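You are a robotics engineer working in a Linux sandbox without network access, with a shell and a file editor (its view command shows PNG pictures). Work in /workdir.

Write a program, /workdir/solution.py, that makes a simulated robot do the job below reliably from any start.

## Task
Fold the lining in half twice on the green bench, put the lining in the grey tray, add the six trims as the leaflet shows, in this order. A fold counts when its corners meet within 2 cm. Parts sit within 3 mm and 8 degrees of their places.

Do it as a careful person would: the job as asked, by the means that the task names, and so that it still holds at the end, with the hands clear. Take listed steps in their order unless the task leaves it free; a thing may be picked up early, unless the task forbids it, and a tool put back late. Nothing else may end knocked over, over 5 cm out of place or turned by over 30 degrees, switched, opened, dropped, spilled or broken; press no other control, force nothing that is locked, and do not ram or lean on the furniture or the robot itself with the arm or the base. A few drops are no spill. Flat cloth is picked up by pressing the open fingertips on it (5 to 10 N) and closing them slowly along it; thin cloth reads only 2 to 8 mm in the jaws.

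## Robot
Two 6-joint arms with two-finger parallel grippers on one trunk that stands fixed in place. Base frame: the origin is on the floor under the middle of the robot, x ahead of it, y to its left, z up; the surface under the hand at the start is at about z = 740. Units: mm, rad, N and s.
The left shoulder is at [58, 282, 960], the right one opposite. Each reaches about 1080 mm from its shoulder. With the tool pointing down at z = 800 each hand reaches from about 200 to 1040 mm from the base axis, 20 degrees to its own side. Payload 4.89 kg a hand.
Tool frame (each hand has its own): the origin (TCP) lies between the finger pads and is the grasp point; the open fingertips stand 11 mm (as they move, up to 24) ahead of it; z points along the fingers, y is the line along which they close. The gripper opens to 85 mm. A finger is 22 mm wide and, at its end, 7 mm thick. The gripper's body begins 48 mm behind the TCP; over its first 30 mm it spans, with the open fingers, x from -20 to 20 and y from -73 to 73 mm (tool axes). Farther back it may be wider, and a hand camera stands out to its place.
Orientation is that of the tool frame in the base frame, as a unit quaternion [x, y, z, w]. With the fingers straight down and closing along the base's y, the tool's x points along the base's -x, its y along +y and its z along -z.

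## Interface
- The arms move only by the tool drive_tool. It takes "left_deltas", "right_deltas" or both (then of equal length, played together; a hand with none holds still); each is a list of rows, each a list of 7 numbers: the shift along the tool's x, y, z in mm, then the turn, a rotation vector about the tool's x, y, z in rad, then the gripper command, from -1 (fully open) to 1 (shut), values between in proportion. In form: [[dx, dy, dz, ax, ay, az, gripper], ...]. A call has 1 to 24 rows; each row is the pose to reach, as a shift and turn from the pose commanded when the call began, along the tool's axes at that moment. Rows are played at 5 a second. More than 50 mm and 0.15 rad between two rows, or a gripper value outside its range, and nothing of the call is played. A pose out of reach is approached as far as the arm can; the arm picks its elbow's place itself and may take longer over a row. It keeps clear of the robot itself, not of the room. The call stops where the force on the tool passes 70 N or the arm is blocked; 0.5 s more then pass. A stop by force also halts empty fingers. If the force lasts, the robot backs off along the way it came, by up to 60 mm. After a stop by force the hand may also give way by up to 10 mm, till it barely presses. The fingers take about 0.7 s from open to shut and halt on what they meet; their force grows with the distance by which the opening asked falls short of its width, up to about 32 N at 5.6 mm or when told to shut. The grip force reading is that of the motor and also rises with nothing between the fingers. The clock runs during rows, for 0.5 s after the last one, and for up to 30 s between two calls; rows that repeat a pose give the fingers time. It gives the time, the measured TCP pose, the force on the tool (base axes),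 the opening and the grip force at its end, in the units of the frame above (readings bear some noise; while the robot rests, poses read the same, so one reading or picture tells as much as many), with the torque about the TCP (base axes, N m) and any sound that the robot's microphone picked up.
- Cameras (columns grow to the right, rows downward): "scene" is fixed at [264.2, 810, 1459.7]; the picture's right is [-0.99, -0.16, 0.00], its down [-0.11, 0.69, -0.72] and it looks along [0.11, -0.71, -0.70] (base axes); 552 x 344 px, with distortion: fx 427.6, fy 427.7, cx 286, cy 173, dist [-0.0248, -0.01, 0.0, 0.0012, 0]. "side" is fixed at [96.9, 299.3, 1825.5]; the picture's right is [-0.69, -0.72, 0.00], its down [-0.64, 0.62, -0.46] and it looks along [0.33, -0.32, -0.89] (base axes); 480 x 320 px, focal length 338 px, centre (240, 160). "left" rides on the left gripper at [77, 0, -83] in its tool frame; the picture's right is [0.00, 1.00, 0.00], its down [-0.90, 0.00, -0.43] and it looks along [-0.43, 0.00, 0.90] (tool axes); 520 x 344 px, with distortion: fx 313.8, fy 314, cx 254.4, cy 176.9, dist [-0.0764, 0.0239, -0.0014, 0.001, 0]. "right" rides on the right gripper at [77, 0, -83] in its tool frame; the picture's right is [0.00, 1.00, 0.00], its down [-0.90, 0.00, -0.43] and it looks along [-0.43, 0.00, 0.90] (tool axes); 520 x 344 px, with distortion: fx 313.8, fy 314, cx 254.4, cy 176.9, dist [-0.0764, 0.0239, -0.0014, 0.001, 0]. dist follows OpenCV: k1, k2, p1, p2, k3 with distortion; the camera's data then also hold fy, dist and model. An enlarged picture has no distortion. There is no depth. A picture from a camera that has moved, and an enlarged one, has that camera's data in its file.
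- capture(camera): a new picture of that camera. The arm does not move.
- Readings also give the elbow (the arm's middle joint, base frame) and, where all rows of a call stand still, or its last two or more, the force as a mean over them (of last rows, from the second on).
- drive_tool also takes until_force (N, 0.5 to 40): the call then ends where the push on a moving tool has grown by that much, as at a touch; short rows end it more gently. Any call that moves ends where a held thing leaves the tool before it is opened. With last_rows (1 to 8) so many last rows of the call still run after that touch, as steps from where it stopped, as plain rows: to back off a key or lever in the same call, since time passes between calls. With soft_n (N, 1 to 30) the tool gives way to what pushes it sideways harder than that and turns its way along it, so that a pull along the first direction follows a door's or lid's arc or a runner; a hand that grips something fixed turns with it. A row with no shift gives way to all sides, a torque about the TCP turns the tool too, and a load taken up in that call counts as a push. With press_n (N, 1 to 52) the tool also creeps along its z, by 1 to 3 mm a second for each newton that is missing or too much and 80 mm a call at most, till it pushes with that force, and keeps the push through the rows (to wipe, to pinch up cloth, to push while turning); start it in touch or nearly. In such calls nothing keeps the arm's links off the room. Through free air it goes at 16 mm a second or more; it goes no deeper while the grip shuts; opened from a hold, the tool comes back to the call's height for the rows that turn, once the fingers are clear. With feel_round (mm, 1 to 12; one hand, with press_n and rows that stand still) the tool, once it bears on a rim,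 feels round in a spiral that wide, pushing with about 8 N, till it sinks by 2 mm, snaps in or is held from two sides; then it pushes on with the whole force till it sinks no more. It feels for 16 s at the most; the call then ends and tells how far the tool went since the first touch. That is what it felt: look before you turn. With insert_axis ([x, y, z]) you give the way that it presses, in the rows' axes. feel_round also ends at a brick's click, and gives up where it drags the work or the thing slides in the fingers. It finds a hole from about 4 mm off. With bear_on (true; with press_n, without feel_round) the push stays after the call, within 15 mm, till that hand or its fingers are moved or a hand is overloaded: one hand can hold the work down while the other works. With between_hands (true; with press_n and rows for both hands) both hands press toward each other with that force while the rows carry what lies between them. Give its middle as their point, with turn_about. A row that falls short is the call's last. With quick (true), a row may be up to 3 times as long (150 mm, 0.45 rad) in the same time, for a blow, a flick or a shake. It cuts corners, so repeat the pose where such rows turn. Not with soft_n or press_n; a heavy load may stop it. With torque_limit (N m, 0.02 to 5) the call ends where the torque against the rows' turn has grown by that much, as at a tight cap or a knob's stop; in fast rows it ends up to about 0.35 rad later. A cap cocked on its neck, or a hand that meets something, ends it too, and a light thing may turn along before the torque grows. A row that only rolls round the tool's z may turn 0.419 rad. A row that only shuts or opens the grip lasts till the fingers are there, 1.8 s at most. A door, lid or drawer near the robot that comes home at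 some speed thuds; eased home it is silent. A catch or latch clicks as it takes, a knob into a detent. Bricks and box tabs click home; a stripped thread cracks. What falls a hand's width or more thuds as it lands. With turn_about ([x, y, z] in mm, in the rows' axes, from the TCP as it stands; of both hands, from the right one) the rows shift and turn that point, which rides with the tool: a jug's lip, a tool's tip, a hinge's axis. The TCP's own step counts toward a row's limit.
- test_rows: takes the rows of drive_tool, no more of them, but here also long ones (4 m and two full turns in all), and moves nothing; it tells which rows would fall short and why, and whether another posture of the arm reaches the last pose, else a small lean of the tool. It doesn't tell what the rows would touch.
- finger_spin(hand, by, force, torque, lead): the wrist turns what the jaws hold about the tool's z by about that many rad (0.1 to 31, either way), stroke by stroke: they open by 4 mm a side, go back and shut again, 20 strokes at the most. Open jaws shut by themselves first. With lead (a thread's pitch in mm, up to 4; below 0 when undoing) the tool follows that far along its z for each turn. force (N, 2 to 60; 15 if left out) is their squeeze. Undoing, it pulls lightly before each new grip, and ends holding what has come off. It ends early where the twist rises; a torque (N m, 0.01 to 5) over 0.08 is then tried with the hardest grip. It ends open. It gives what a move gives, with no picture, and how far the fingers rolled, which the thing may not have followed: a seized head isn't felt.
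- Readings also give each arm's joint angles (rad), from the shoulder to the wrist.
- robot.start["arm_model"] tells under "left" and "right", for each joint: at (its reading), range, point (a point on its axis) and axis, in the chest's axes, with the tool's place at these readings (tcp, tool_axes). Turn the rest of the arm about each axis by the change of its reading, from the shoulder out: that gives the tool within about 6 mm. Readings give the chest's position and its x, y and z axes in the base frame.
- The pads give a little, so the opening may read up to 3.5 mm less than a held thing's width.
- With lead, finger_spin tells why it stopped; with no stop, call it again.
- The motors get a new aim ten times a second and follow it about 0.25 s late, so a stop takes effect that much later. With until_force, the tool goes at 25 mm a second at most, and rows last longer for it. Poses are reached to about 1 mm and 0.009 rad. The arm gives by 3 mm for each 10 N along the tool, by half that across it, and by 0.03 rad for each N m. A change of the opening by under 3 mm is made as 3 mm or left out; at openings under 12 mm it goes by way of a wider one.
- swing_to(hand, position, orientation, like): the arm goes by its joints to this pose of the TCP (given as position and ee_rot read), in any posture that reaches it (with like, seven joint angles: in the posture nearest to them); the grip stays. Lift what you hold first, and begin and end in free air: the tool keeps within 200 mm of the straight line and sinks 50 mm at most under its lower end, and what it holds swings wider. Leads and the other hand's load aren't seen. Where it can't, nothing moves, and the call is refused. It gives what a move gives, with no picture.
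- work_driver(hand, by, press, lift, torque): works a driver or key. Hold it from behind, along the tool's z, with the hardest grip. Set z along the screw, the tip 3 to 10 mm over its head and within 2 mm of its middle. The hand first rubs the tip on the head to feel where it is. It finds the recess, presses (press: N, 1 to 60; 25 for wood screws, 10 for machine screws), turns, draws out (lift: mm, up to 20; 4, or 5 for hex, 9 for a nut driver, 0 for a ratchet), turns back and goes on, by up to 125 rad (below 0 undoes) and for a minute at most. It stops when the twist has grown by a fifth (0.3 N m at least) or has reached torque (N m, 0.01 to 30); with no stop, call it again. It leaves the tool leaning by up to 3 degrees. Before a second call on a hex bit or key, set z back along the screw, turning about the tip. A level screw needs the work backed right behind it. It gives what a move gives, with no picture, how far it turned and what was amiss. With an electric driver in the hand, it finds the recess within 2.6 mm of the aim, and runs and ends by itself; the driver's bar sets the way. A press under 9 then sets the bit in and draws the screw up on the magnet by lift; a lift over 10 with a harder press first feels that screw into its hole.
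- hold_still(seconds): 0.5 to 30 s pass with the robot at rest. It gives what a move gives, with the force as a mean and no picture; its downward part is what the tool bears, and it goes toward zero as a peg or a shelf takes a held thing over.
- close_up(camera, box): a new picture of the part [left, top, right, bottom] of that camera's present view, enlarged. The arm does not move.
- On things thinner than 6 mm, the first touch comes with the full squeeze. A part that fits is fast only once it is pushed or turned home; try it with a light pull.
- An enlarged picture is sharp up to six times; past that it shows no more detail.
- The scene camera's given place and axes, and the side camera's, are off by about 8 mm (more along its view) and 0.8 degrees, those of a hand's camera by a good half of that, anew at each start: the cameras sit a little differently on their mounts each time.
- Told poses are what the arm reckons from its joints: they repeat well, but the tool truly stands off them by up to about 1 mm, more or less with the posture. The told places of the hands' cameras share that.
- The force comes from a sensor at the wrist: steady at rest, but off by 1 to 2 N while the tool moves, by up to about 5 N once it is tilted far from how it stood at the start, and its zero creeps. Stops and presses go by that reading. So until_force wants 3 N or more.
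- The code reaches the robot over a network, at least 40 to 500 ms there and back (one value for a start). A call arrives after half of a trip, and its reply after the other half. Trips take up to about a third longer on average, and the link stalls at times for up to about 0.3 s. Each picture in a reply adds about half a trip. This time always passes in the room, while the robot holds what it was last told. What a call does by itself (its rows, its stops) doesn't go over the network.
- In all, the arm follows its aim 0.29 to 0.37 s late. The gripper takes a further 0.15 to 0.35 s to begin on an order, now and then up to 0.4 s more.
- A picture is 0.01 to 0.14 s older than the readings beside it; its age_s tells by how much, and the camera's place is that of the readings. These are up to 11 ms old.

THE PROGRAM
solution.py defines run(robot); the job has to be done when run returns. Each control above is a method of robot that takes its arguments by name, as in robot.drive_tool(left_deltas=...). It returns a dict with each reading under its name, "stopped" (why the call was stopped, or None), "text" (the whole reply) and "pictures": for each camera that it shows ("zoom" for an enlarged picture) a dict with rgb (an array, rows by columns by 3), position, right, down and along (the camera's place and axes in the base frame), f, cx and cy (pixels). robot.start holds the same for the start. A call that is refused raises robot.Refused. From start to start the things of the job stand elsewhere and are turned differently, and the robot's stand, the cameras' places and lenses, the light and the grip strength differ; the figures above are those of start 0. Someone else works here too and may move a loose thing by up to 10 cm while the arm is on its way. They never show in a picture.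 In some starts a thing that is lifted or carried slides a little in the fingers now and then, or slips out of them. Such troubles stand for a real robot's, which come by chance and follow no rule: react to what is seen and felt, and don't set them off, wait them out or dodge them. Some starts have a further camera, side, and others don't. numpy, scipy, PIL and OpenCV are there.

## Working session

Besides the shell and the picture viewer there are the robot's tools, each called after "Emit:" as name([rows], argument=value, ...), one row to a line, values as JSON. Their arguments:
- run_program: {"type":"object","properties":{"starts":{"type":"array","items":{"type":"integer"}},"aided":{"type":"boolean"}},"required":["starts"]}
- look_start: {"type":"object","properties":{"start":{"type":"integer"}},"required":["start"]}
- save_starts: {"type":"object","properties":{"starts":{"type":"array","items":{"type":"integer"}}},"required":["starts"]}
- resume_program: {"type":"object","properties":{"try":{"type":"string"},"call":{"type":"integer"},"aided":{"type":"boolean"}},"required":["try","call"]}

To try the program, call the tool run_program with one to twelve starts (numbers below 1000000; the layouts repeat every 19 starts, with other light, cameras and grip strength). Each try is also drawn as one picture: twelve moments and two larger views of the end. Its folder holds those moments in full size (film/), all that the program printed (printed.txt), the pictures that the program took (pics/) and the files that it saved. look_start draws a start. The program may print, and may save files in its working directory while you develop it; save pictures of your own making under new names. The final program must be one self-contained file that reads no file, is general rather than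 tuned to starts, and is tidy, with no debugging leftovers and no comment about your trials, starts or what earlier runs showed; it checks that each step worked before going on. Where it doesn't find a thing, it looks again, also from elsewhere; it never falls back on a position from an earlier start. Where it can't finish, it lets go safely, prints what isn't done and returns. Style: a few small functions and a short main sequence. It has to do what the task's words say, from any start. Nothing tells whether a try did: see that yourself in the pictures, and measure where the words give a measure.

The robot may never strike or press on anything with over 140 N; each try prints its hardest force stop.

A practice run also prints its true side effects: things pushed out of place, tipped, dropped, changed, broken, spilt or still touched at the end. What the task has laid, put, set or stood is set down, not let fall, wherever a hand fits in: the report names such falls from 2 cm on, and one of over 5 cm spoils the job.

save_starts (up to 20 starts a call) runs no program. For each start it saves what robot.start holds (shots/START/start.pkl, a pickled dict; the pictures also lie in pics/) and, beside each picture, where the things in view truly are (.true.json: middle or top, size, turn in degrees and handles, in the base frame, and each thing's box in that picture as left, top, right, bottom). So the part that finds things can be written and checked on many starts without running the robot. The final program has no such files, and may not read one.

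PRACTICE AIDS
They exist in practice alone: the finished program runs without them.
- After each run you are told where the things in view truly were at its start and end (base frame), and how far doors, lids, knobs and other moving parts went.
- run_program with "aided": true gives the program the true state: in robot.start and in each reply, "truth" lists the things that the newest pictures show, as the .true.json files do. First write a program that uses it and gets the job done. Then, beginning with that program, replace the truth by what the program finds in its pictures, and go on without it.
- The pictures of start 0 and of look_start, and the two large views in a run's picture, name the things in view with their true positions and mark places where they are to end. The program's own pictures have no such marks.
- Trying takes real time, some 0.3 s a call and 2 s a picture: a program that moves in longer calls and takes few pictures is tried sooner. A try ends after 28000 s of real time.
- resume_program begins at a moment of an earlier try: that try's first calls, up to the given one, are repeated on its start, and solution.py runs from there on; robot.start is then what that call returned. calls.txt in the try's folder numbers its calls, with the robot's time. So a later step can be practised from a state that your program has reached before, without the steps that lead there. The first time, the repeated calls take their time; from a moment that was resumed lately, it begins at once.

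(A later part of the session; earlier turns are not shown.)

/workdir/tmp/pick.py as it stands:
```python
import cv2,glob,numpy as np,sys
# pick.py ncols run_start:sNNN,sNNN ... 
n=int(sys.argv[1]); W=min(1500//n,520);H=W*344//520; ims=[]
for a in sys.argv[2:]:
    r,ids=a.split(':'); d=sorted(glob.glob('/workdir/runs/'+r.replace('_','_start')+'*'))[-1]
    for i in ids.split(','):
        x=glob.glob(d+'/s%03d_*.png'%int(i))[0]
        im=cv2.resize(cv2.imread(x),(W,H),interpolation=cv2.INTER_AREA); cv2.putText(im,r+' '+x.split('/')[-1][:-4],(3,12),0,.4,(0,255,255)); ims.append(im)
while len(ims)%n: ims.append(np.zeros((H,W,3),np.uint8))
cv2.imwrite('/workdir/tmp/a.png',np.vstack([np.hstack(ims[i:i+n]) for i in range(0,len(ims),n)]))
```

Emit:
run_program(starts=[886,905,924,943,962,981,1000,1019,1038,1057,1076,1095], aided=true)

```text
start 886: the program ran to its end; ended at 178 s after 99 calls; force stops 0; side effects: none; picture: runs/092_start886/film.png
truly, at the start (base frame, mm): lining middle [437.0, -505.0, 757.0], its own corners [[404.0, -528.0, 741.0], [350.0, -473.0, 741.0], [394.0, -463.0, 773.0], [513.0, -596.0, 741.0]], 28% lying open; green bench top [670.0, 75.0, 740.0], turned 90.0 degrees; grey tray top [410.0, 120.0, 746.0], turned -90.0 degrees; small webbing roll middle [490.0, 392.0, 761.0], turned 176.0 degrees; small thread cone middle [588.0, 473.0, 759.0], turned -164.0 degrees; zip tape roll middle [501.0, 302.0, 764.0], turned 120.0 degrees; wound bobbin middle [412.0, 380.0, 755.0], turned -90.0 degrees; wound bobbin middle [409.0, 332.0, 755.0], turned 83.0 degrees; strap buckle middle [327.0, 366.0, 759.0], turned 7.0 degrees; tray leaflet middle [740.0, -60.0, 873.0], turned -90.0 degrees; trims board middle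 [465.0, 340.0, 747.0], turned -90.0 degrees; grey tray middle [470.0, 120.0, 774.0], turned -90.0 degrees
truly, at the end (base frame, mm): lining middle [507.0, -457.0, 743.0], its own corners [[424.0, -569.0, 741.0], [297.0, -399.0, 741.0], [575.0, -247.0, 741.0], [712.0, -531.0, 741.0]], 90% lying open; green bench top [670.0, 75.0, 740.0], turned 90.0 degrees; grey tray top [410.0, 120.0, 746.0], turned -90.0 degrees; small webbing roll middle [490.0, 392.0, 761.0], turned 176.0 degrees; small thread cone middle [588.0, 473.0, 759.0], turned -164.0 degrees; zip tape roll middle [501.0, 302.0, 764.0], turned 120.0 degrees; wound bobbin middle [412.0, 380.0, 755.0], turned -90.0 degrees; wound bobbin middle [409.0, 332.0, 755.0], turned 83.0 degrees; strap buckle middle [327.0, 366.0, 759.0], turned 7.0 degrees; trims board middle [465.0, 340.0, 747.0], turned -90.0 degrees; grey tray middle [470.0, 120.0, 774.0], turned -90.0 degrees

start 905: the program ran to its end; ended at 237 s after 142 calls; force stops 0; side effects: none; picture: runs/092_start905/film.png
truly, at the start (base frame, mm): lining middle [437.0, -505.0, 757.0], its own corners [[404.0, -528.0, 741.0], [350.0, -473.0, 741.0], [394.0, -463.0, 773.0], [513.0, -596.0, 741.0]], 28% lying open; green bench top [670.0, 75.0, 740.0], turned 90.0 degrees; grey tray top [410.0, 120.0, 746.0], turned -90.0 degrees; small webbing roll middle [490.0, 392.0, 761.0], turned 176.0 degrees; small thread cone middle [588.0, 473.0, 759.0], turned -164.0 degrees; zip tape roll middle [501.0, 302.0, 764.0], turned 120.0 degrees; wound bobbin middle [412.0, 380.0, 755.0], turned -90.0 degrees; wound bobbin middle [409.0, 332.0, 755.0], turned 84.0 degrees; strap buckle middle [327.0, 366.0, 759.0],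 turned 7.0 degrees; grey tray middle [470.0, 120.0, 774.0], turned -90.0 degrees; trims board middle [465.0, 340.0, 747.0], turned -90.0 degrees; tray leaflet middle [740.0, -60.0, 873.0], turned -90.0 degrees; roll of pouch cloth middle [904.0, -450.0, 782.0], turned -180.0 degrees
truly, at the end (base frame, mm): lining middle [549.0, -430.0, 742.0], its own corners [[417.0, -603.0, 741.0], [384.0, -293.0, 741.0], [563.0, -336.0, 741.0], [726.0, -560.0, 741.0]], 89% lying open; green bench top [670.0, 75.0, 740.0], turned 90.0 degrees; grey tray top [410.0, 120.0, 746.0], turned -90.0 degrees; small webbing roll middle [490.0, 392.0, 761.0], turned 176.0 degrees; small thread cone middle [588.0, 473.0, 759.0], turned -164.0 degrees; zip tape roll middle [501.0, 302.0, 764.0], turned 120.0 degrees; wound bobbin middle [412.0, 380.0, 755.0], turned -90.0 degrees; wound bobbin middle [409.0, 332.0, 755.0], turned 84.0 degrees; strap buckle middle [327.0, 366.0, 759.0], turned 7.0 degrees; trims board middle [465.0, 340.0, 747.0], turned -90.0 degrees; grey tray middle [470.0, 120.0, 774.0], turned -90.0 degrees

start 924: the program ran to its end; ended at 281 s after 169 calls; force stops 0; side effects: none; picture: runs/092_start924/film.png
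truly, at the start (base frame, mm): lining middle [437.0, -505.0, 757.0], its own corners [[404.0, -528.0, 741.0], [350.0, -473.0, 741.0], [394.0, -463.0, 773.0], [513.0, -596.0, 741.0]], 28% lying open; green bench top [670.0, 75.0, 740.0], turned 90.0 degrees; grey tray top [410.0, 120.0, 746.0], turned -90.0 degrees; small webbing roll middle [490.0, 392.0, 761.0], turned 176.0 degrees; small thread cone middle [588.0, 473.0, 759.0], turned -164.0 degrees; zip tape roll middle [501.0, 302.0, 764.0], turned 120.0 degrees; wound bobbin middle [412.0, 380.0, 755.0], turned -90.0 degrees; wound bobbin middle [409.0, 332.0, 755.0], turned 83.0 degrees; strap buckle middle [327.0, 366.0, 759.0], turned 7.0 degrees; grey tray middle [470.0, 120.0, 774.0], turned -90.0 degrees; trims board middle [465.0, 340.0, 747.0], turned -90.0 degrees; tray leaflet middle [740.0, -60.0, 873.0], turned -90.0 degrees
truly, at the end (base frame, mm): lining middle [463.0, -544.0, 742.0], its own corners [[379.0, -742.0, 741.0], [268.0, -451.0, 741.0], [446.0, -440.0, 743.0], [669.0, -627.0, 741.0]], 88% lying open; green bench top [670.0, 75.0, 740.0], turned 90.0 degrees; grey tray top [410.0, 120.0, 746.0], turned -90.0 degrees; small webbing roll middle [490.0, 392.0, 761.0], turned 176.0 degrees; small thread cone middle [588.0, 473.0, 759.0], turned -164.0 degrees; zip tape roll middle [501.0, 302.0, 764.0], turned 120.0 degrees; wound bobbin middle [412.0, 380.0, 755.0], turned -90.0 degrees; wound bobbin middle [409.0, 332.0, 755.0], turned 83.0 degrees; strap buckle middle [327.0, 366.0, 759.0], turned 7.0 degrees; trims board middle [465.0, 340.0, 747.0], turned -90.0 degrees; grey tray middle [470.0, 120.0, 774.0], turned -90.0 degrees

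start 943: the program ran to its end; ended at 247 s after 148 calls; force stops 0; side effects: none; picture: runs/092_start943/film.png
truly, at the start (base frame, mm): lining middle [437.0, -505.0, 757.0], its own corners [[404.0, -528.0, 741.0], [350.0, -473.0, 741.0], [394.0, -463.0, 773.0], [513.0, -596.0, 741.0]], 28% lying open; green bench top [670.0, 75.0, 740.0], turned 90.0 degrees; grey tray top [410.0, 120.0, 746.0], turned -90.0 degrees; small webbing roll middle [490.0, 392.0, 761.0], turned 176.0 degrees; small thread cone middle [588.0, 473.0, 759.0], turned -164.0 degrees; zip tape roll middle [501.0, 302.0, 764.0], turned 120.0 degrees; wound bobbin middle [412.0, 380.0, 755.0], turned -90.0 degrees; wound bobbin middle [409.0, 332.0, 755.0], turned 84.0 degrees; strap buckle middle [327.0, 366.0, 759.0], turned 7.0 degrees; trims board middle [465.0, 340.0, 747.0], turned -90.0 degrees; grey tray middle [470.0, 120.0, 774.0], turned -90.0 degrees; tray leaflet middle [740.0, -60.0, 873.0], turned -90.0 degrees; roll of pouch cloth middle [904.0, -450.0, 782.0], turned -180.0 degrees
truly, at the end (base frame, mm): lining middle [445.0, -590.0, 744.0], its own corners [[416.0, -793.0, 737.0], [256.0, -533.0, 741.0], [385.0, -520.0, 758.0], [660.0, -599.0, 741.0]], 77% lying open; green bench top [670.0, 75.0, 740.0], turned 90.0 degrees; grey tray top [410.0, 120.0, 746.0], turned -90.0 degrees; small webbing roll middle [490.0, 392.0, 761.0], turned 176.0 degrees; small thread cone middle [588.0, 473.0, 759.0], turned -164.0 degrees; zip tape roll middle [501.0, 302.0, 764.0], turned 120.0 degrees; wound bobbin middle [412.0, 380.0, 755.0], turned -90.0 degrees; wound bobbin middle [409.0, 332.0, 755.0], turned 84.0 degrees; strap buckle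 middle [327.0, 366.0, 759.0], turned 7.0 degrees; trims board middle [465.0, 340.0, 747.0], turned -90.0 degrees; grey tray middle [470.0, 120.0, 774.0], turned -90.0 degrees

start 962: the program ran to its end; ended at 276 s after 164 calls; force stops 0; side effects: none; picture: runs/092_start962/film.png
truly, at the start (base frame, mm): lining middle [437.0, -505.0, 757.0], its own corners [[404.0, -528.0, 741.0], [350.0, -473.0, 741.0], [394.0, -463.0, 773.0], [513.0, -596.0, 741.0]], 28% lying open; green bench top [670.0, 75.0, 740.0], turned 90.0 degrees; grey tray top [410.0, 120.0, 746.0], turned -90.0 degrees; small webbing roll middle [490.0, 392.0, 761.0], turned 176.0 degrees; small thread cone middle [588.0, 473.0, 759.0], turned -164.0 degrees; zip tape roll middle [501.0, 302.0, 764.0], turned 120.0 degrees; wound bobbin middle [412.0, 380.0, 755.0], turned -90.0 degrees; wound bobbin middle [409.0, 332.0, 755.0], turned 83.0 degrees; strap buckle middle [327.0, 366.0, 759.0], turned 7.0 degrees; trims board middle [465.0, 340.0, 747.0], turned -90.0 degrees; grey tray middle [470.0, 120.0, 774.0], turned -90.0 degrees; tray leaflet middle [740.0, -60.0, 873.0], turned -90.0 degrees
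truly, at the end (base frame, mm): lining middle [442.0, -546.0, 744.0], its own corners [[404.0, -744.0, 741.0], [258.0, -475.0, 741.0], [388.0, -471.0, 759.0], [656.0, -564.0, 741.0]], 77% lying open; green bench top [670.0, 75.0, 740.0], turned 90.0 degrees; grey tray top [410.0, 120.0, 746.0], turned -90.0 degrees; small webbing roll middle [490.0, 392.0, 761.0], turned 176.0 degrees; small thread cone middle [588.0, 473.0, 759.0], turned -164.0 degrees; zip tape roll middle [501.0, 302.0, 764.0], turned 120.0 degrees; wound bobbin middle [412.0, 380.0, 755.0], turned -90.0 degrees; wound bobbin middle [409.0, 332.0, 755.0], turned 83.0 degrees; strap buckle middle [327.0, 366.0, 759.0], turned 7.0 degrees; trims board middle [465.0, 340.0, 747.0], turned -90.0 degrees; grey tray middle [470.0, 120.0, 774.0], turned -90.0 degrees

start 981: the program ran to its end; ended at 219 s after 123 calls; force stops 0; side effects: none; picture: runs/092_start981/film.png
truly, at the start (base frame, mm): lining middle [437.0, -505.0, 757.0], its own corners [[404.0, -528.0, 741.0], [350.0, -473.0, 741.0], [394.0, -463.0, 773.0], [513.0, -596.0, 741.0]], 28% lying open; green bench top [670.0, 75.0, 740.0], turned 90.0 degrees; grey tray top [410.0, 120.0, 746.0], turned -90.0 degrees; small webbing roll middle [490.0, 392.0, 761.0], turned 176.0 degrees; small thread cone middle [588.0, 473.0, 759.0], turned -164.0 degrees; zip tape roll middle [501.0, 302.0, 764.0], turned 120.0 degrees; wound bobbin middle [412.0, 380.0, 755.0], turned -90.0 degrees; wound bobbin middle [409.0, 332.0, 755.0], turned 83.0 degrees; strap buckle middle [327.0, 366.0, 759.0], turned 7.0 degrees; grey tray middle [470.0, 120.0, 774.0], turned -90.0 degrees; trims board middle [465.0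, 340.0, 747.0], turned -90.0 degrees; tray leaflet middle [740.0, -60.0, 873.0], turned -90.0 degrees
truly, at the end (base frame, mm): lining middle [486.0, -409.0, 744.0], its own corners [[342.0, -563.0, 741.0], [359.0, -252.0, 741.0], [482.0, -317.0, 763.0], [657.0, -543.0, 741.0]], 78% lying open; green bench top [670.0, 75.0, 740.0], turned 90.0 degrees; grey tray top [410.0, 120.0, 746.0], turned -90.0 degrees; small webbing roll middle [490.0, 392.0, 761.0], turned 176.0 degrees; small thread cone middle [588.0, 473.0, 759.0], turned -164.0 degrees; zip tape roll middle [501.0, 302.0, 764.0], turned 120.0 degrees; wound bobbin middle [412.0, 380.0, 755.0], turned -90.0 degrees; wound bobbin middle [409.0, 332.0, 755.0], turned 83.0 degrees; strap buckle middle [327.0, 366.0, 759.0], turned 7.0 degrees; trims board middle [465.0, 340.0, 747.0], turned -90.0 degrees; grey tray middle [470.0, 120.0, 774.0], turned -90.0 degrees

start 1000: the program ran to its end; ended at 207 s after 129 calls; force stops 0; side effects: none; picture: runs/092_start1000/film.png
truly, at the start (base frame, mm): lining middle [437.0, -505.0, 757.0], its own corners [[404.0, -528.0, 741.0], [350.0, -473.0, 741.0], [394.0, -463.0, 773.0], [513.0, -596.0, 741.0]], 28% lying open; green bench top [670.0, 75.0, 740.0], turned 90.0 degrees; grey tray top [410.0, 120.0, 746.0], turned -90.0 degrees; small webbing roll middle [490.0, 392.0, 761.0], turned 176.0 degrees; small thread cone middle [588.0, 473.0, 759.0], turned -164.0 degrees; zip tape roll middle [501.0, 302.0, 764.0], turned 120.0 degrees; wound bobbin middle [412.0, 380.0, 755.0], turned -90.0 degrees; wound bobbin middle [409.0, 332.0, 755.0], turned 83.0 degrees; strap buckle middle [327.0, 366.0, 759.0], turned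 7.0 degrees; tray leaflet middle [740.0, -60.0, 873.0], turned -90.0 degrees; grey tray middle [470.0, 120.0, 774.0], turned -90.0 degrees; trims board middle [465.0, 340.0, 747.0], turned -90.0 degrees
truly, at the end (base frame, mm): lining middle [598.0, -449.0, 741.0], its own corners [[543.0, -659.0, 741.0], [389.0, -394.0, 741.0], [639.0, -248.0, 741.0], [810.0, -504.0, 741.0]], 96% lying open; green bench top [670.0, 75.0, 740.0], turned 90.0 degrees; grey tray top [410.0, 120.0, 746.0], turned -90.0 degrees; small webbing roll middle [490.0, 392.0, 761.0], turned 176.0 degrees; small thread cone middle [588.0, 473.0, 759.0], turned -164.0 degrees; zip tape roll middle [501.0, 302.0, 764.0], turned 120.0 degrees; wound bobbin middle [412.0, 380.0, 755.0], turned -90.0 degrees; wound bobbin middle [409.0, 332.0, 755.0], turned 83.0 degrees; strap buckle middle [327.0, 366.0, 759.0], turned 7.0 degrees; trims board middle [465.0, 340.0, 747.0], turned -90.0 degrees; grey tray middle [470.0, 120.0, 774.0], turned -90.0 degrees

start 1019: the program ran to its end; ended at 129 s after 86 calls; force stops 0; side effects: none; picture: runs/092_start1019/film.png
truly, at the start (base frame, mm): lining middle [437.0, -505.0, 757.0], its own corners [[404.0, -528.0, 741.0], [350.0, -473.0, 741.0], [394.0, -463.0, 773.0], [513.0, -596.0, 741.0]], 28% lying open; green bench top [670.0, 75.0, 740.0], turned 90.0 degrees; grey tray top [410.0, 120.0, 746.0], turned -90.0 degrees; small webbing roll middle [490.0, 392.0, 761.0], turned 176.0 degrees; small thread cone middle [588.0, 473.0, 759.0], turned -164.0 degrees; zip tape roll middle [501.0, 302.0, 764.0], turned 120.0 degrees; wound bobbin middle [412.0, 380.0, 755.0], turned -90.0 degrees; wound bobbin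 middle [409.0, 332.0, 755.0], turned 83.0 degrees; strap buckle middle [327.0, 366.0, 759.0], turned 7.0 degrees; trims board middle [465.0, 340.0, 747.0], turned -90.0 degrees; grey tray middle [470.0, 120.0, 774.0], turned -90.0 degrees; tray leaflet middle [740.0, -60.0, 873.0], turned -90.0 degrees
truly, at the end (base frame, mm): lining middle [525.0, -317.0, 742.0], its own corners [[420.0, -508.0, 741.0], [338.0, -214.0, 741.0], [639.0, -128.0, 741.0], [715.0, -424.0, 741.0]], 96% lying open; green bench top [670.0, 75.0, 740.0], turned 90.0 degrees; grey tray top [410.0, 120.0, 746.0], turned -90.0 degrees; small webbing roll middle [490.0, 392.0, 761.0], turned 176.0 degrees; small thread cone middle [588.0, 473.0, 759.0], turned -164.0 degrees; zip tape roll middle [501.0, 302.0, 764.0], turned 120.0 degrees; wound bobbin middle [412.0, 380.0, 755.0], turned -90.0 degrees; wound bobbin middle [409.0, 332.0, 755.0], turned 83.0 degrees; strap buckle middle [327.0, 366.0, 759.0], turned 7.0 degrees; trims board middle [465.0, 340.0, 747.0], turned -90.0 degrees; grey tray middle [470.0, 120.0, 774.0], turned -90.0 degrees

start 1038: the program ran to its end; ended at 248 s after 158 calls; force stops 0; side effects: none; picture: runs/092_start1038/film.png
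truly, at the start (base frame, mm): lining middle [437.0, -505.0, 757.0], its own corners [[404.0, -528.0, 741.0], [350.0, -473.0, 741.0], [394.0, -463.0, 773.0], [513.0, -596.0, 741.0]], 28% lying open; green bench top [670.0, 75.0, 740.0], turned 90.0 degrees; grey tray top [410.0, 120.0, 746.0], turned -90.0 degrees; small webbing roll middle [490.0, 392.0, 761.0], turned 176.0 degrees; small thread cone middle [588.0, 473.0, 759.0], turned -164.0 degrees; zip tape roll middle [501.0, 302.0, 764.0], turned 120.0 degrees; wound bobbin middle [412.0, 380.0, 755.0], turned -90.0 degrees; wound bobbin middle [409.0, 332.0, 755.0], turned 84.0 degrees; strap buckle middle [327.0, 366.0, 759.0], turned 7.0 degrees; grey tray middle [470.0, 120.0, 774.0], turned -90.0 degrees; trims board middle [465.0, 340.0, 747.0], turned -90.0 degrees; tray leaflet middle [740.0, -60.0, 873.0], turned -90.0 degrees; roll of pouch cloth middle [904.0, -450.0, 782.0], turned -180.0 degrees
truly, at the end (base frame, mm): lining middle [460.0, -498.0, 742.0], its own corners [[317.0, -658.0, 741.0], [306.0, -348.0, 741.0], [480.0, -406.0, 742.0], [627.0, -641.0, 741.0]], 89% lying open; green bench top [670.0, 75.0, 740.0], turned 90.0 degrees; grey tray top [410.0, 120.0, 746.0], turned -90.0 degrees; small webbing roll middle [490.0, 392.0, 761.0], turned 176.0 degrees; small thread cone middle [588.0, 473.0, 759.0], turned -164.0 degrees; zip tape roll middle [501.0, 302.0, 764.0], turned 120.0 degrees; wound bobbin middle [412.0, 380.0, 755.0], turned -90.0 degrees; wound bobbin middle [409.0, 332.0, 755.0], turned 84.0 degrees; strap buckle middle [327.0, 366.0, 759.0], turned 7.0 degrees; trims board middle [465.0, 340.0, 747.0], turned -90.0 degrees; grey tray middle [470.0, 120.0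, 774.0], turned -90.0 degrees

start 1057: the program ran to its end; ended at 196 s after 127 calls; force stops 1, the hardest at 70 N; side effects: none; picture: runs/092_start1057/film.png
truly, at the start (base frame, mm): lining middle [437.0, -505.0, 757.0], its own corners [[404.0, -528.0, 741.0], [350.0, -473.0, 741.0], [394.0, -463.0, 773.0], [513.0, -596.0, 741.0]], 28% lying open; green bench top [670.0, 75.0, 740.0], turned 90.0 degrees; grey tray top [410.0, 120.0, 746.0], turned -90.0 degrees; small webbing roll middle [490.0, 392.0, 761.0], turned 176.0 degrees; small thread cone middle [588.0, 473.0, 759.0], turned -164.0 degrees; zip tape roll middle [501.0, 302.0, 764.0], turned 120.0 degrees; wound bobbin middle [412.0, 380.0, 755.0], turned -90.0 degrees; wound bobbin middle [409.0, 332.0, 755.0], turned 83.0 degrees; strap buckle middle [327.0, 366.0, 759.0], turned 7.0 degrees; grey tray middle [470.0, 120.0, 774.0], turned -90.0 degrees; trims board middle [465.0, 340.0, 747.0], turned -90.0 degrees; tray leaflet middle [740.0, -60.0, 873.0], turned -90.0 degrees
truly, at the end (base frame, mm): lining middle [549.0, -309.0, 743.0], its own corners [[423.0, -482.0, 741.0], [380.0, -180.0, 741.0], [662.0, -198.0, 778.0], [729.0, -424.0, 741.0]], 88% lying open; green bench top [670.0, 75.0, 740.0], turned 90.0 degrees; grey tray top [410.0, 120.0, 746.0], turned -90.0 degrees; small webbing roll middle [490.0, 392.0, 761.0], turned 176.0 degrees; small thread cone middle [588.0, 473.0, 759.0], turned -164.0 degrees; zip tape roll middle [501.0, 302.0, 764.0], turned 120.0 degrees; wound bobbin middle [412.0, 380.0, 755.0], turned -90.0 degrees; wound bobbin middle [409.0, 332.0, 755.0], turned 83.0 degrees; strap buckle middle [327.0, 366.0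, 759.0], turned 7.0 degrees; trims board middle [465.0, 340.0, 747.0], turned -90.0 degrees; grey tray middle [470.0, 120.0, 774.0], turned -90.0 degrees; tray leaflet middle [740.0, -60.0, 873.0], turned -90.0 degrees

start 1076: the program ran to its end; ended at 275 s after 167 calls; force stops 1, the hardest at 70 N; side effects: none; picture: runs/092_start1076/film.png
truly, at the start (base frame, mm): lining middle [437.0, -505.0, 757.0], its own corners [[404.0, -528.0, 741.0], [350.0, -473.0, 741.0], [394.0, -463.0, 773.0], [513.0, -596.0, 741.0]], 28% lying open; green bench top [670.0, 75.0, 740.0], turned 90.0 degrees; grey tray top [410.0, 120.0, 746.0], turned -90.0 degrees; small webbing roll middle [490.0, 392.0, 761.0], turned 176.0 degrees; small thread cone middle [588.0, 473.0, 759.0], turned -164.0 degrees; zip tape roll middle [501.0, 302.0, 764.0], turned 120.0 degrees; wound bobbin middle [412.0, 380.0, 755.0], turned -90.0 degrees; wound bobbin middle [409.0, 332.0, 755.0], turned 84.0 degrees; strap buckle middle [327.0, 366.0, 759.0], turned 7.0 degrees; trims board middle [465.0, 340.0, 747.0], turned -90.0 degrees; grey tray middle [470.0, 120.0, 774.0], turned -90.0 degrees; tray leaflet middle [740.0, -60.0, 873.0], turned -90.0 degrees; roll of pouch cloth middle [904.0, -450.0, 782.0], turned -180.0 degrees
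truly, at the end (base frame, mm): lining middle [423.0, -504.0, 742.0], its own corners [[375.0, -717.0, 741.0], [237.0, -449.0, 703.0], [398.0, -414.0, 742.0], [639.0, -548.0, 741.0]], 89% lying open; green bench top [670.0, 75.0, 740.0], turned 90.0 degrees; grey tray top [410.0, 120.0, 746.0], turned -90.0 degrees; small webbing roll middle [490.0, 392.0, 761.0], turned 176.0 degrees; small thread cone middle [588.0, 473.0, 759.0], turned -164.0 degrees; zip tape roll middle [501.0, 302.0, 764.0], turned 120.0 degrees; wound bobbin middle [412.0, 380.0, 755.0], turned -90.0 degrees; wound bobbin middle [409.0, 332.0, 755.0], turned 84.0 degrees; strap buckle middle [327.0, 366.0, 759.0], turned 7.0 degrees; trims board middle [465.0, 340.0, 747.0], turned -90.0 degrees; grey tray middle [470.0, 120.0, 774.0], turned -90.0 degrees

start 1095: the program ran to its end; ended at 301 s after 174 calls; force stops 0; side effects: none; picture: runs/092_start1095/film.png
truly, at the start (base frame, mm): lining middle [437.0, -505.0, 757.0], its own corners [[404.0, -528.0, 741.0], [350.0, -473.0, 741.0], [394.0, -463.0, 773.0], [513.0, -596.0, 741.0]], 28% lying open; green bench top [670.0, 75.0, 740.0], turned 90.0 degrees; small webbing roll middle [490.0, 392.0, 761.0], turned 176.0 degrees; small thread cone middle [588.0, 473.0, 759.0], turned -164.0 degrees; zip tape roll middle [501.0, 302.0, 764.0], turned 120.0 degrees; wound bobbin middle [412.0, 380.0, 755.0], turned -90.0 degrees; wound bobbin middle [409.0, 332.0, 755.0], turned 83.0 degrees; strap buckle middle [327.0, 366.0, 759.0], turned 7.0 degrees; tray leaflet middle [740.0, -60.0, 873.0], turned -90.0 degrees; grey tray middle [470.0, 120.0, 774.0], turned -90.0 degrees; trims board middle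 [465.0, 340.0, 747.0], turned -90.0 degrees
truly, at the end (base frame, mm): lining middle [451.0, -583.0, 742.0], its own corners [[424.0, -798.0, 733.0], [238.0, -551.0, 737.0], [414.0, -460.0, 745.0], [669.0, -603.0, 741.0]], 90% lying open; green bench top [670.0, 75.0, 740.0], turned 90.0 degrees; grey tray top [410.0, 120.0, 746.0], turned -90.0 degrees; small webbing roll middle [490.0, 392.0, 761.0], turned 176.0 degrees; small thread cone middle [588.0, 473.0, 759.0], turned -164.0 degrees; zip tape roll middle [501.0, 302.0, 764.0], turned 120.0 degrees; wound bobbin middle [412.0, 380.0, 755.0], turned -90.0 degrees; wound bobbin middle [409.0, 332.0, 755.0], turned 83.0 degrees; strap buckle middle [327.0, 366.0, 759.0], turned 7.0 degrees; trims board middle [465.0, 340.0, 747.0], turned -90.0 degrees; grey tray middle [470.0, 120.0, 774.0], turned -90.0 degrees
```

```bash
cd /workdir && for d in runs/092_*; do echo $d; grep -E "TUCK|NO ROOM|CRASH" $d/log.txt | awk '{ if ($1=="NO") printf "[noroom %s] ",$3; else {n=($4=="FAILED")?1:0; printf "%s%s:b%s,s%s,a%s ", $3,(n?"X":""),$(5+n),$(7+n),$(12+n)}}'; echo; done
```

```text
runs/092_start1000
none:b234,s101,a0.29 open:b178,s51,a0.42 open:b110,s87,a0.76 open:b107,s96,a0.79 open:b51,s105,a0.87 open:b30,s123,a0.88 open:b12,s124,a0.9 out169:b7,s124,a0.89 fast200:b7,s118,a0.93 out170:b5,s19,a0.99 
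runs/092_start1019
none:b234,s101,a0.29 open:b166,s65,a0.43 open:b10,s148,a0.89 out140:b5,s162,a0.9 back200:b6,s6,a0.99 
runs/092_start1038
none:b234,s101,a0.29 open:b175,s53,a0.45 open:b110,s89,a0.79 open:b112,s100,a0.79 open:b50,s122,a0.87 open:b18,s148,a0.88 open:b11,s147,a0.89 beyond119:b32,s149,a0.85 open:b9,s157,a0.89 back99:b8,s154,a0.9 along62:b23,s219,a0.8 open:b2,s159,a0.91 out140:b5,s151,a0.92 fast169:b4,s155,a0.92 
runs/092_start1057
none:b234,s101,a0.29 open:b164,s66,a0.44 open:b9,s137,a0.89 flap769:b24,s205,a0.81 open:b7,s135,a0.93 flap769:b22,s201,a0.82 open:b4,s150,a0.91 flap2069X:b7,s153,a0.9 out169:b4,s150,a0.91 fast200:b10,s79,a0.92 
runs/092_start1076
none:b234,s101,a0.29 open:b178,s47,a0.44 open:b96,s76,a0.77 open:b73,s82,a0.8 open:b32,s130,a0.87 open:b27,s138,a0.87 open:b7,s157,a0.9 flap2069:b23,s212,a0.8 openX:b11,s186,a0.86 flap2069:b20,s207,a0.81 open:b4,s169,a0.9 flap770:b20,s208,a0.81 open:b7,s172,a0.9 out140:b3,s154,a0.92 back180:b18,s169,a0.91 
runs/092_start1095
none:b234,s101,a0.29 open:b172,s56,a0.42 open:b110,s91,a0.77 open:b101,s114,a0.81 open:b39,s117,a0.88 open:b49,s111,a0.91 open:b33,s119,a0.91 open:b7,s124,a0.92 flap2070:b23,s198,a0.81 open:b11,s150,a0.9 flap2070:b24,s204,a0.8 open:b6,s151,a0.91 flap770:b24,s205,a0.78 open:b9,s145,a0.91 out170:b4,s123,a0.94 back200:b4,s124,a0.94 
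runs/092_start886
none:b234,s101,a0.29 open:b172,s59,a0.41 open:b10,s136,a0.87 along63:b15,s181,a0.81 open:b3,s150,a0.87 beyond120:b22,s132,a0.85 open:b4,s114,a0.93 
runs/092_start905
none:b234,s101,a0.29 open:b158,s120,a0.45 open:b135,s122,a0.68 open:b82,s118,a0.84 open:b67,s136,a0.85 open:b11,s152,a0.88 beyond40:b10,s149,a0.88 back90:b9,s160,a0.89 along62:b21,s208,a0.8 open:b7,s166,a0.9 out169:b4,s155,a0.92 fast170:b4,s155,a0.93 
runs/092_start924
none:b234,s101,a0.29 open:b168,s69,a0.51 open:b97,s89,a0.78 open:b31,s121,a0.86 open:b31,s143,a0.89 open:b13,s154,a0.89 flap770:b24,s217,a0.76 open:b9,s161,a0.89 flap770:b24,s216,a0.77 open:b16,s198,a0.82 open:b1,s155,a0.9 flap2069:b21,s217,a0.78 open:b2,s165,a0.89 out170:b2,s149,a0.91 fast200:b2,s152,a0.91 
runs/092_start943
none:b234,s101,a0.29 open:b156,s119,a0.5 open:b113,s113,a0.77 open:b17,s156,a0.86 open:b9,s168,a0.87 out150:b6,s165,a0.9 fast199:b7,s160,a0.9 out170:b5,s152,a0.92 back199:b6,s158,a0.91 flap2069:b22,s225,a0.8 open:b4,s167,a0.9 flap770:b22,s214,a0.79 
runs/092_start962
none:b234,s101,a0.29 open:b162,s56,a0.48 open:b106,s93,a0.76 open:b102,s94,a0.77 open:b35,s138,a0.88 open:b27,s148,a0.88 open:b8,s150,a0.89 out159:b8,s151,a0.91 back190:b6,s146,a0.92 out170:b7,s124,a0.94 fast190:b6,s132,a0.94 flap769:b20,s206,a0.82 open:b4,s154,a0.92 flap2070:b23,s214,a0.79 
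runs/092_start981
none:b234,s101,a0.29 open:b160,s66,a0.53 open:b62,s76,a0.83 open:b7,s156,a0.89 along61:b18,s203,a0.79 open:b4,s164,a0.89 beyond119:b38,s162,a0.83 open:b6,s169,a0.9 fast100:b5,s166,a0.9 flap2069:b17,s209,a0.81 
```

```bash
cd /workdir && grep -l "open_tuck" -r dev tmp/*.py runs/*/log.txt 2>/dev/null | head -20; grep -h -A22 "def open_tuck" -r dev tmp/*.py | head -60; python3 tmp/pick.py 4 092_1019:17,18,19,20 092_1000:22,23,24,25 092_943:20,21,22,23
```

```text
dev/e52.py
dev/e44.py
dev/old/p4_v2.py
dev/old/p4_v1.py
runs/057_start384/log.txt
runs/057_start386/log.txt
runs/057_start396/log.txt
runs/057_start397/log.txt
runs/061_start458/log.txt
runs/061_start459/log.txt
runs/061_start460/log.txt
runs/061_start465/log.txt
runs/061_start467/log.txt
runs/064_start477/log.txt
runs/064_start478/log.txt
runs/064_start484/log.txt
runs/064_start485/log.txt
runs/064_start486/log.txt
def open_tuck(rig, bench, lining):
    """Lifts the fold of the largest tucked corner, so that the corner falls open; tells whether there was one."""
    square = [lining.middle + (a * lining.ahead * lining.size[0] + b * lining.across * lining.size[1]) / 2
              for a in (1, -1) for b in (1, -1)]
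    inward = max((lining.outline[np.argmin(np.linalg.norm(lining.outline - tip, axis=1))] - tip for tip in square),
                 key=np.linalg.norm)
    depth, inward = np.linalg.norm(inward), unit(inward)
    xy = min(square, key=lambda tip: tip @ inward) + inward * (depth + 20)
    if depth < 25 or lining.area < 0.7 * SIDE ** 2 or not bench.reached(xy, 50):
        return False
    drape(rig, xy, inward, [(xy + inward * 10, 40), (xy + inward * (depth / 2 + 20), depth + 60),
                            (xy + inward * (depth + 45), depth / 2 + 10), (xy + inward * (depth + 35), 14)])
    return True


def unfold(rig, bench):
    """Lets the lining hang from its far edge, so that all its folds fall open, and lays it on the bench again."""
    lining = find_lining(rig, bench.site)
    xy = lining.edge(lining.centre, X[:2]) - 25 * X[:2]
    drape(rig, xy, X[:2], [(xy, 370)] + [(bench.spot + [x, 0], height) for x, height in ((-120, 360), (-60, 270), (150, 14))])


def spread_out(rig, bench):
--
def open_tuck(rig, bench, lining):
    """Lifts the fold of the largest tucked corner, so that the corner falls open; tells whether there was one."""
    square = [lining.middle + (a * lining.ahead * lining.size[0] + b * lining.across * lining.size[1]) / 2
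              for a in (1, -1) for b in (1, -1)]
    inward = max((lining.outline[np.argmin(np.linalg.norm(lining.outline - tip, axis=1))] - tip for tip in square),
                 key=np.linalg.norm)
    depth, inward = np.linalg.norm(inward), unit(inward)
    xy = min(square, key=lambda tip: tip @ inward) + inward * (depth + 20)
    if depth < 25 or lining.area < 0.7 * SIDE ** 2 or not bench.reached(xy, 50):
        return False
    drape(rig, xy, inward, [(xy + inward * 10, 40), (xy + inward * (depth / 2 + 20), depth + 60),
                            (xy + inward * (depth + 45), depth / 2 + 10), (xy + inward * (depth + 35), 14)])
    return True


def unfold(rig, bench):
    """Lets the lining hang from its far edge, so that all its folds fall open, and lays it on the bench again."""
    lining = find_lining(rig, bench.site)
    xy = lining.edge(lining.centre, X[:2]) - 25 * X[:2]
    drape(rig, xy, X[:2], [(xy, 370)] + [(bench.spot + [x, 0], height) for x, height in ((-120, 360), (-60, 270), (150, 14))])


def spread_out(rig, bench):
```

View /workdir/tmp/a.png

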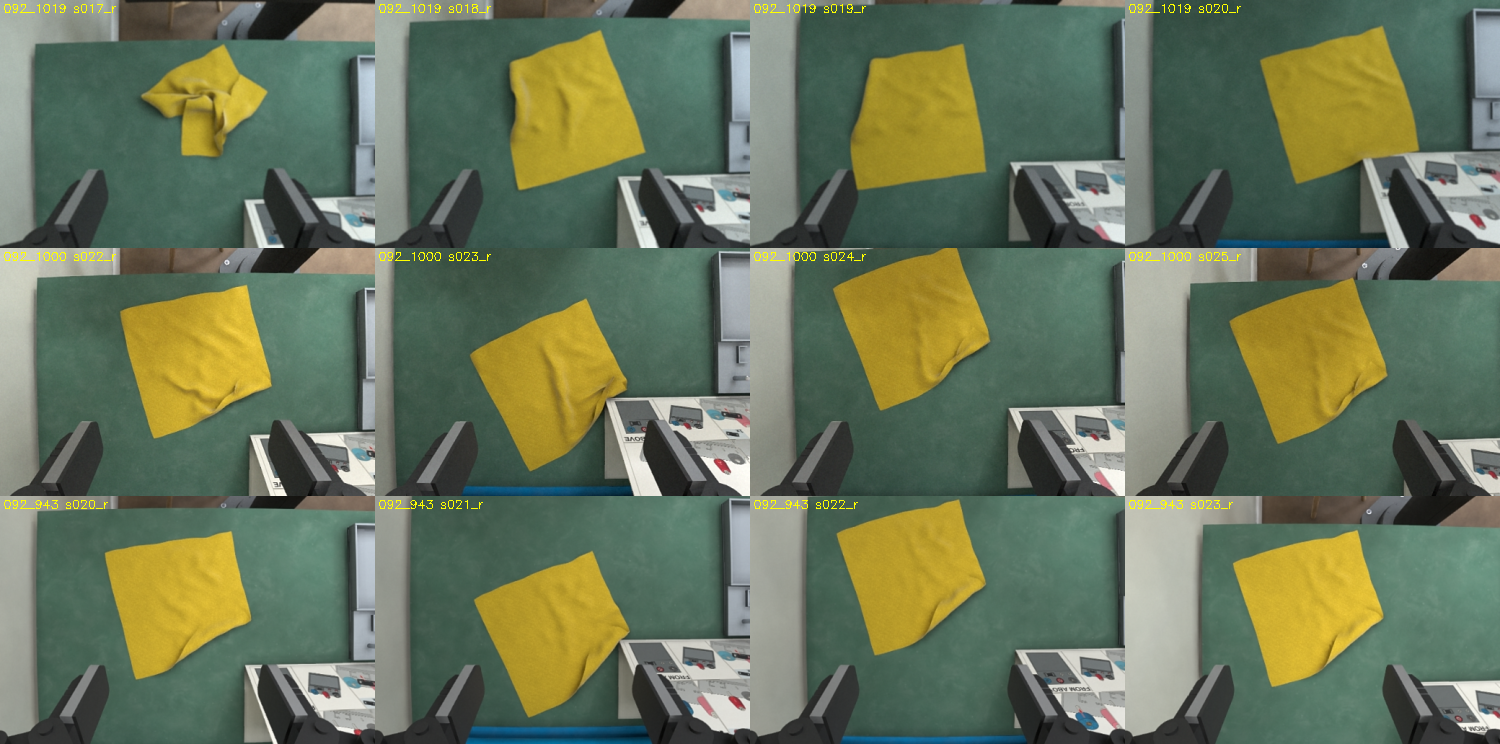

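```bash
cd /workdir
dev/mk e59
```

```text
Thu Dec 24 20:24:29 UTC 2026
checked 1623 lines DUPLICATES {'note', 'first_fold', 'second_fold', 'survey', 'find_lining', 'run', 'add_trim'}
```

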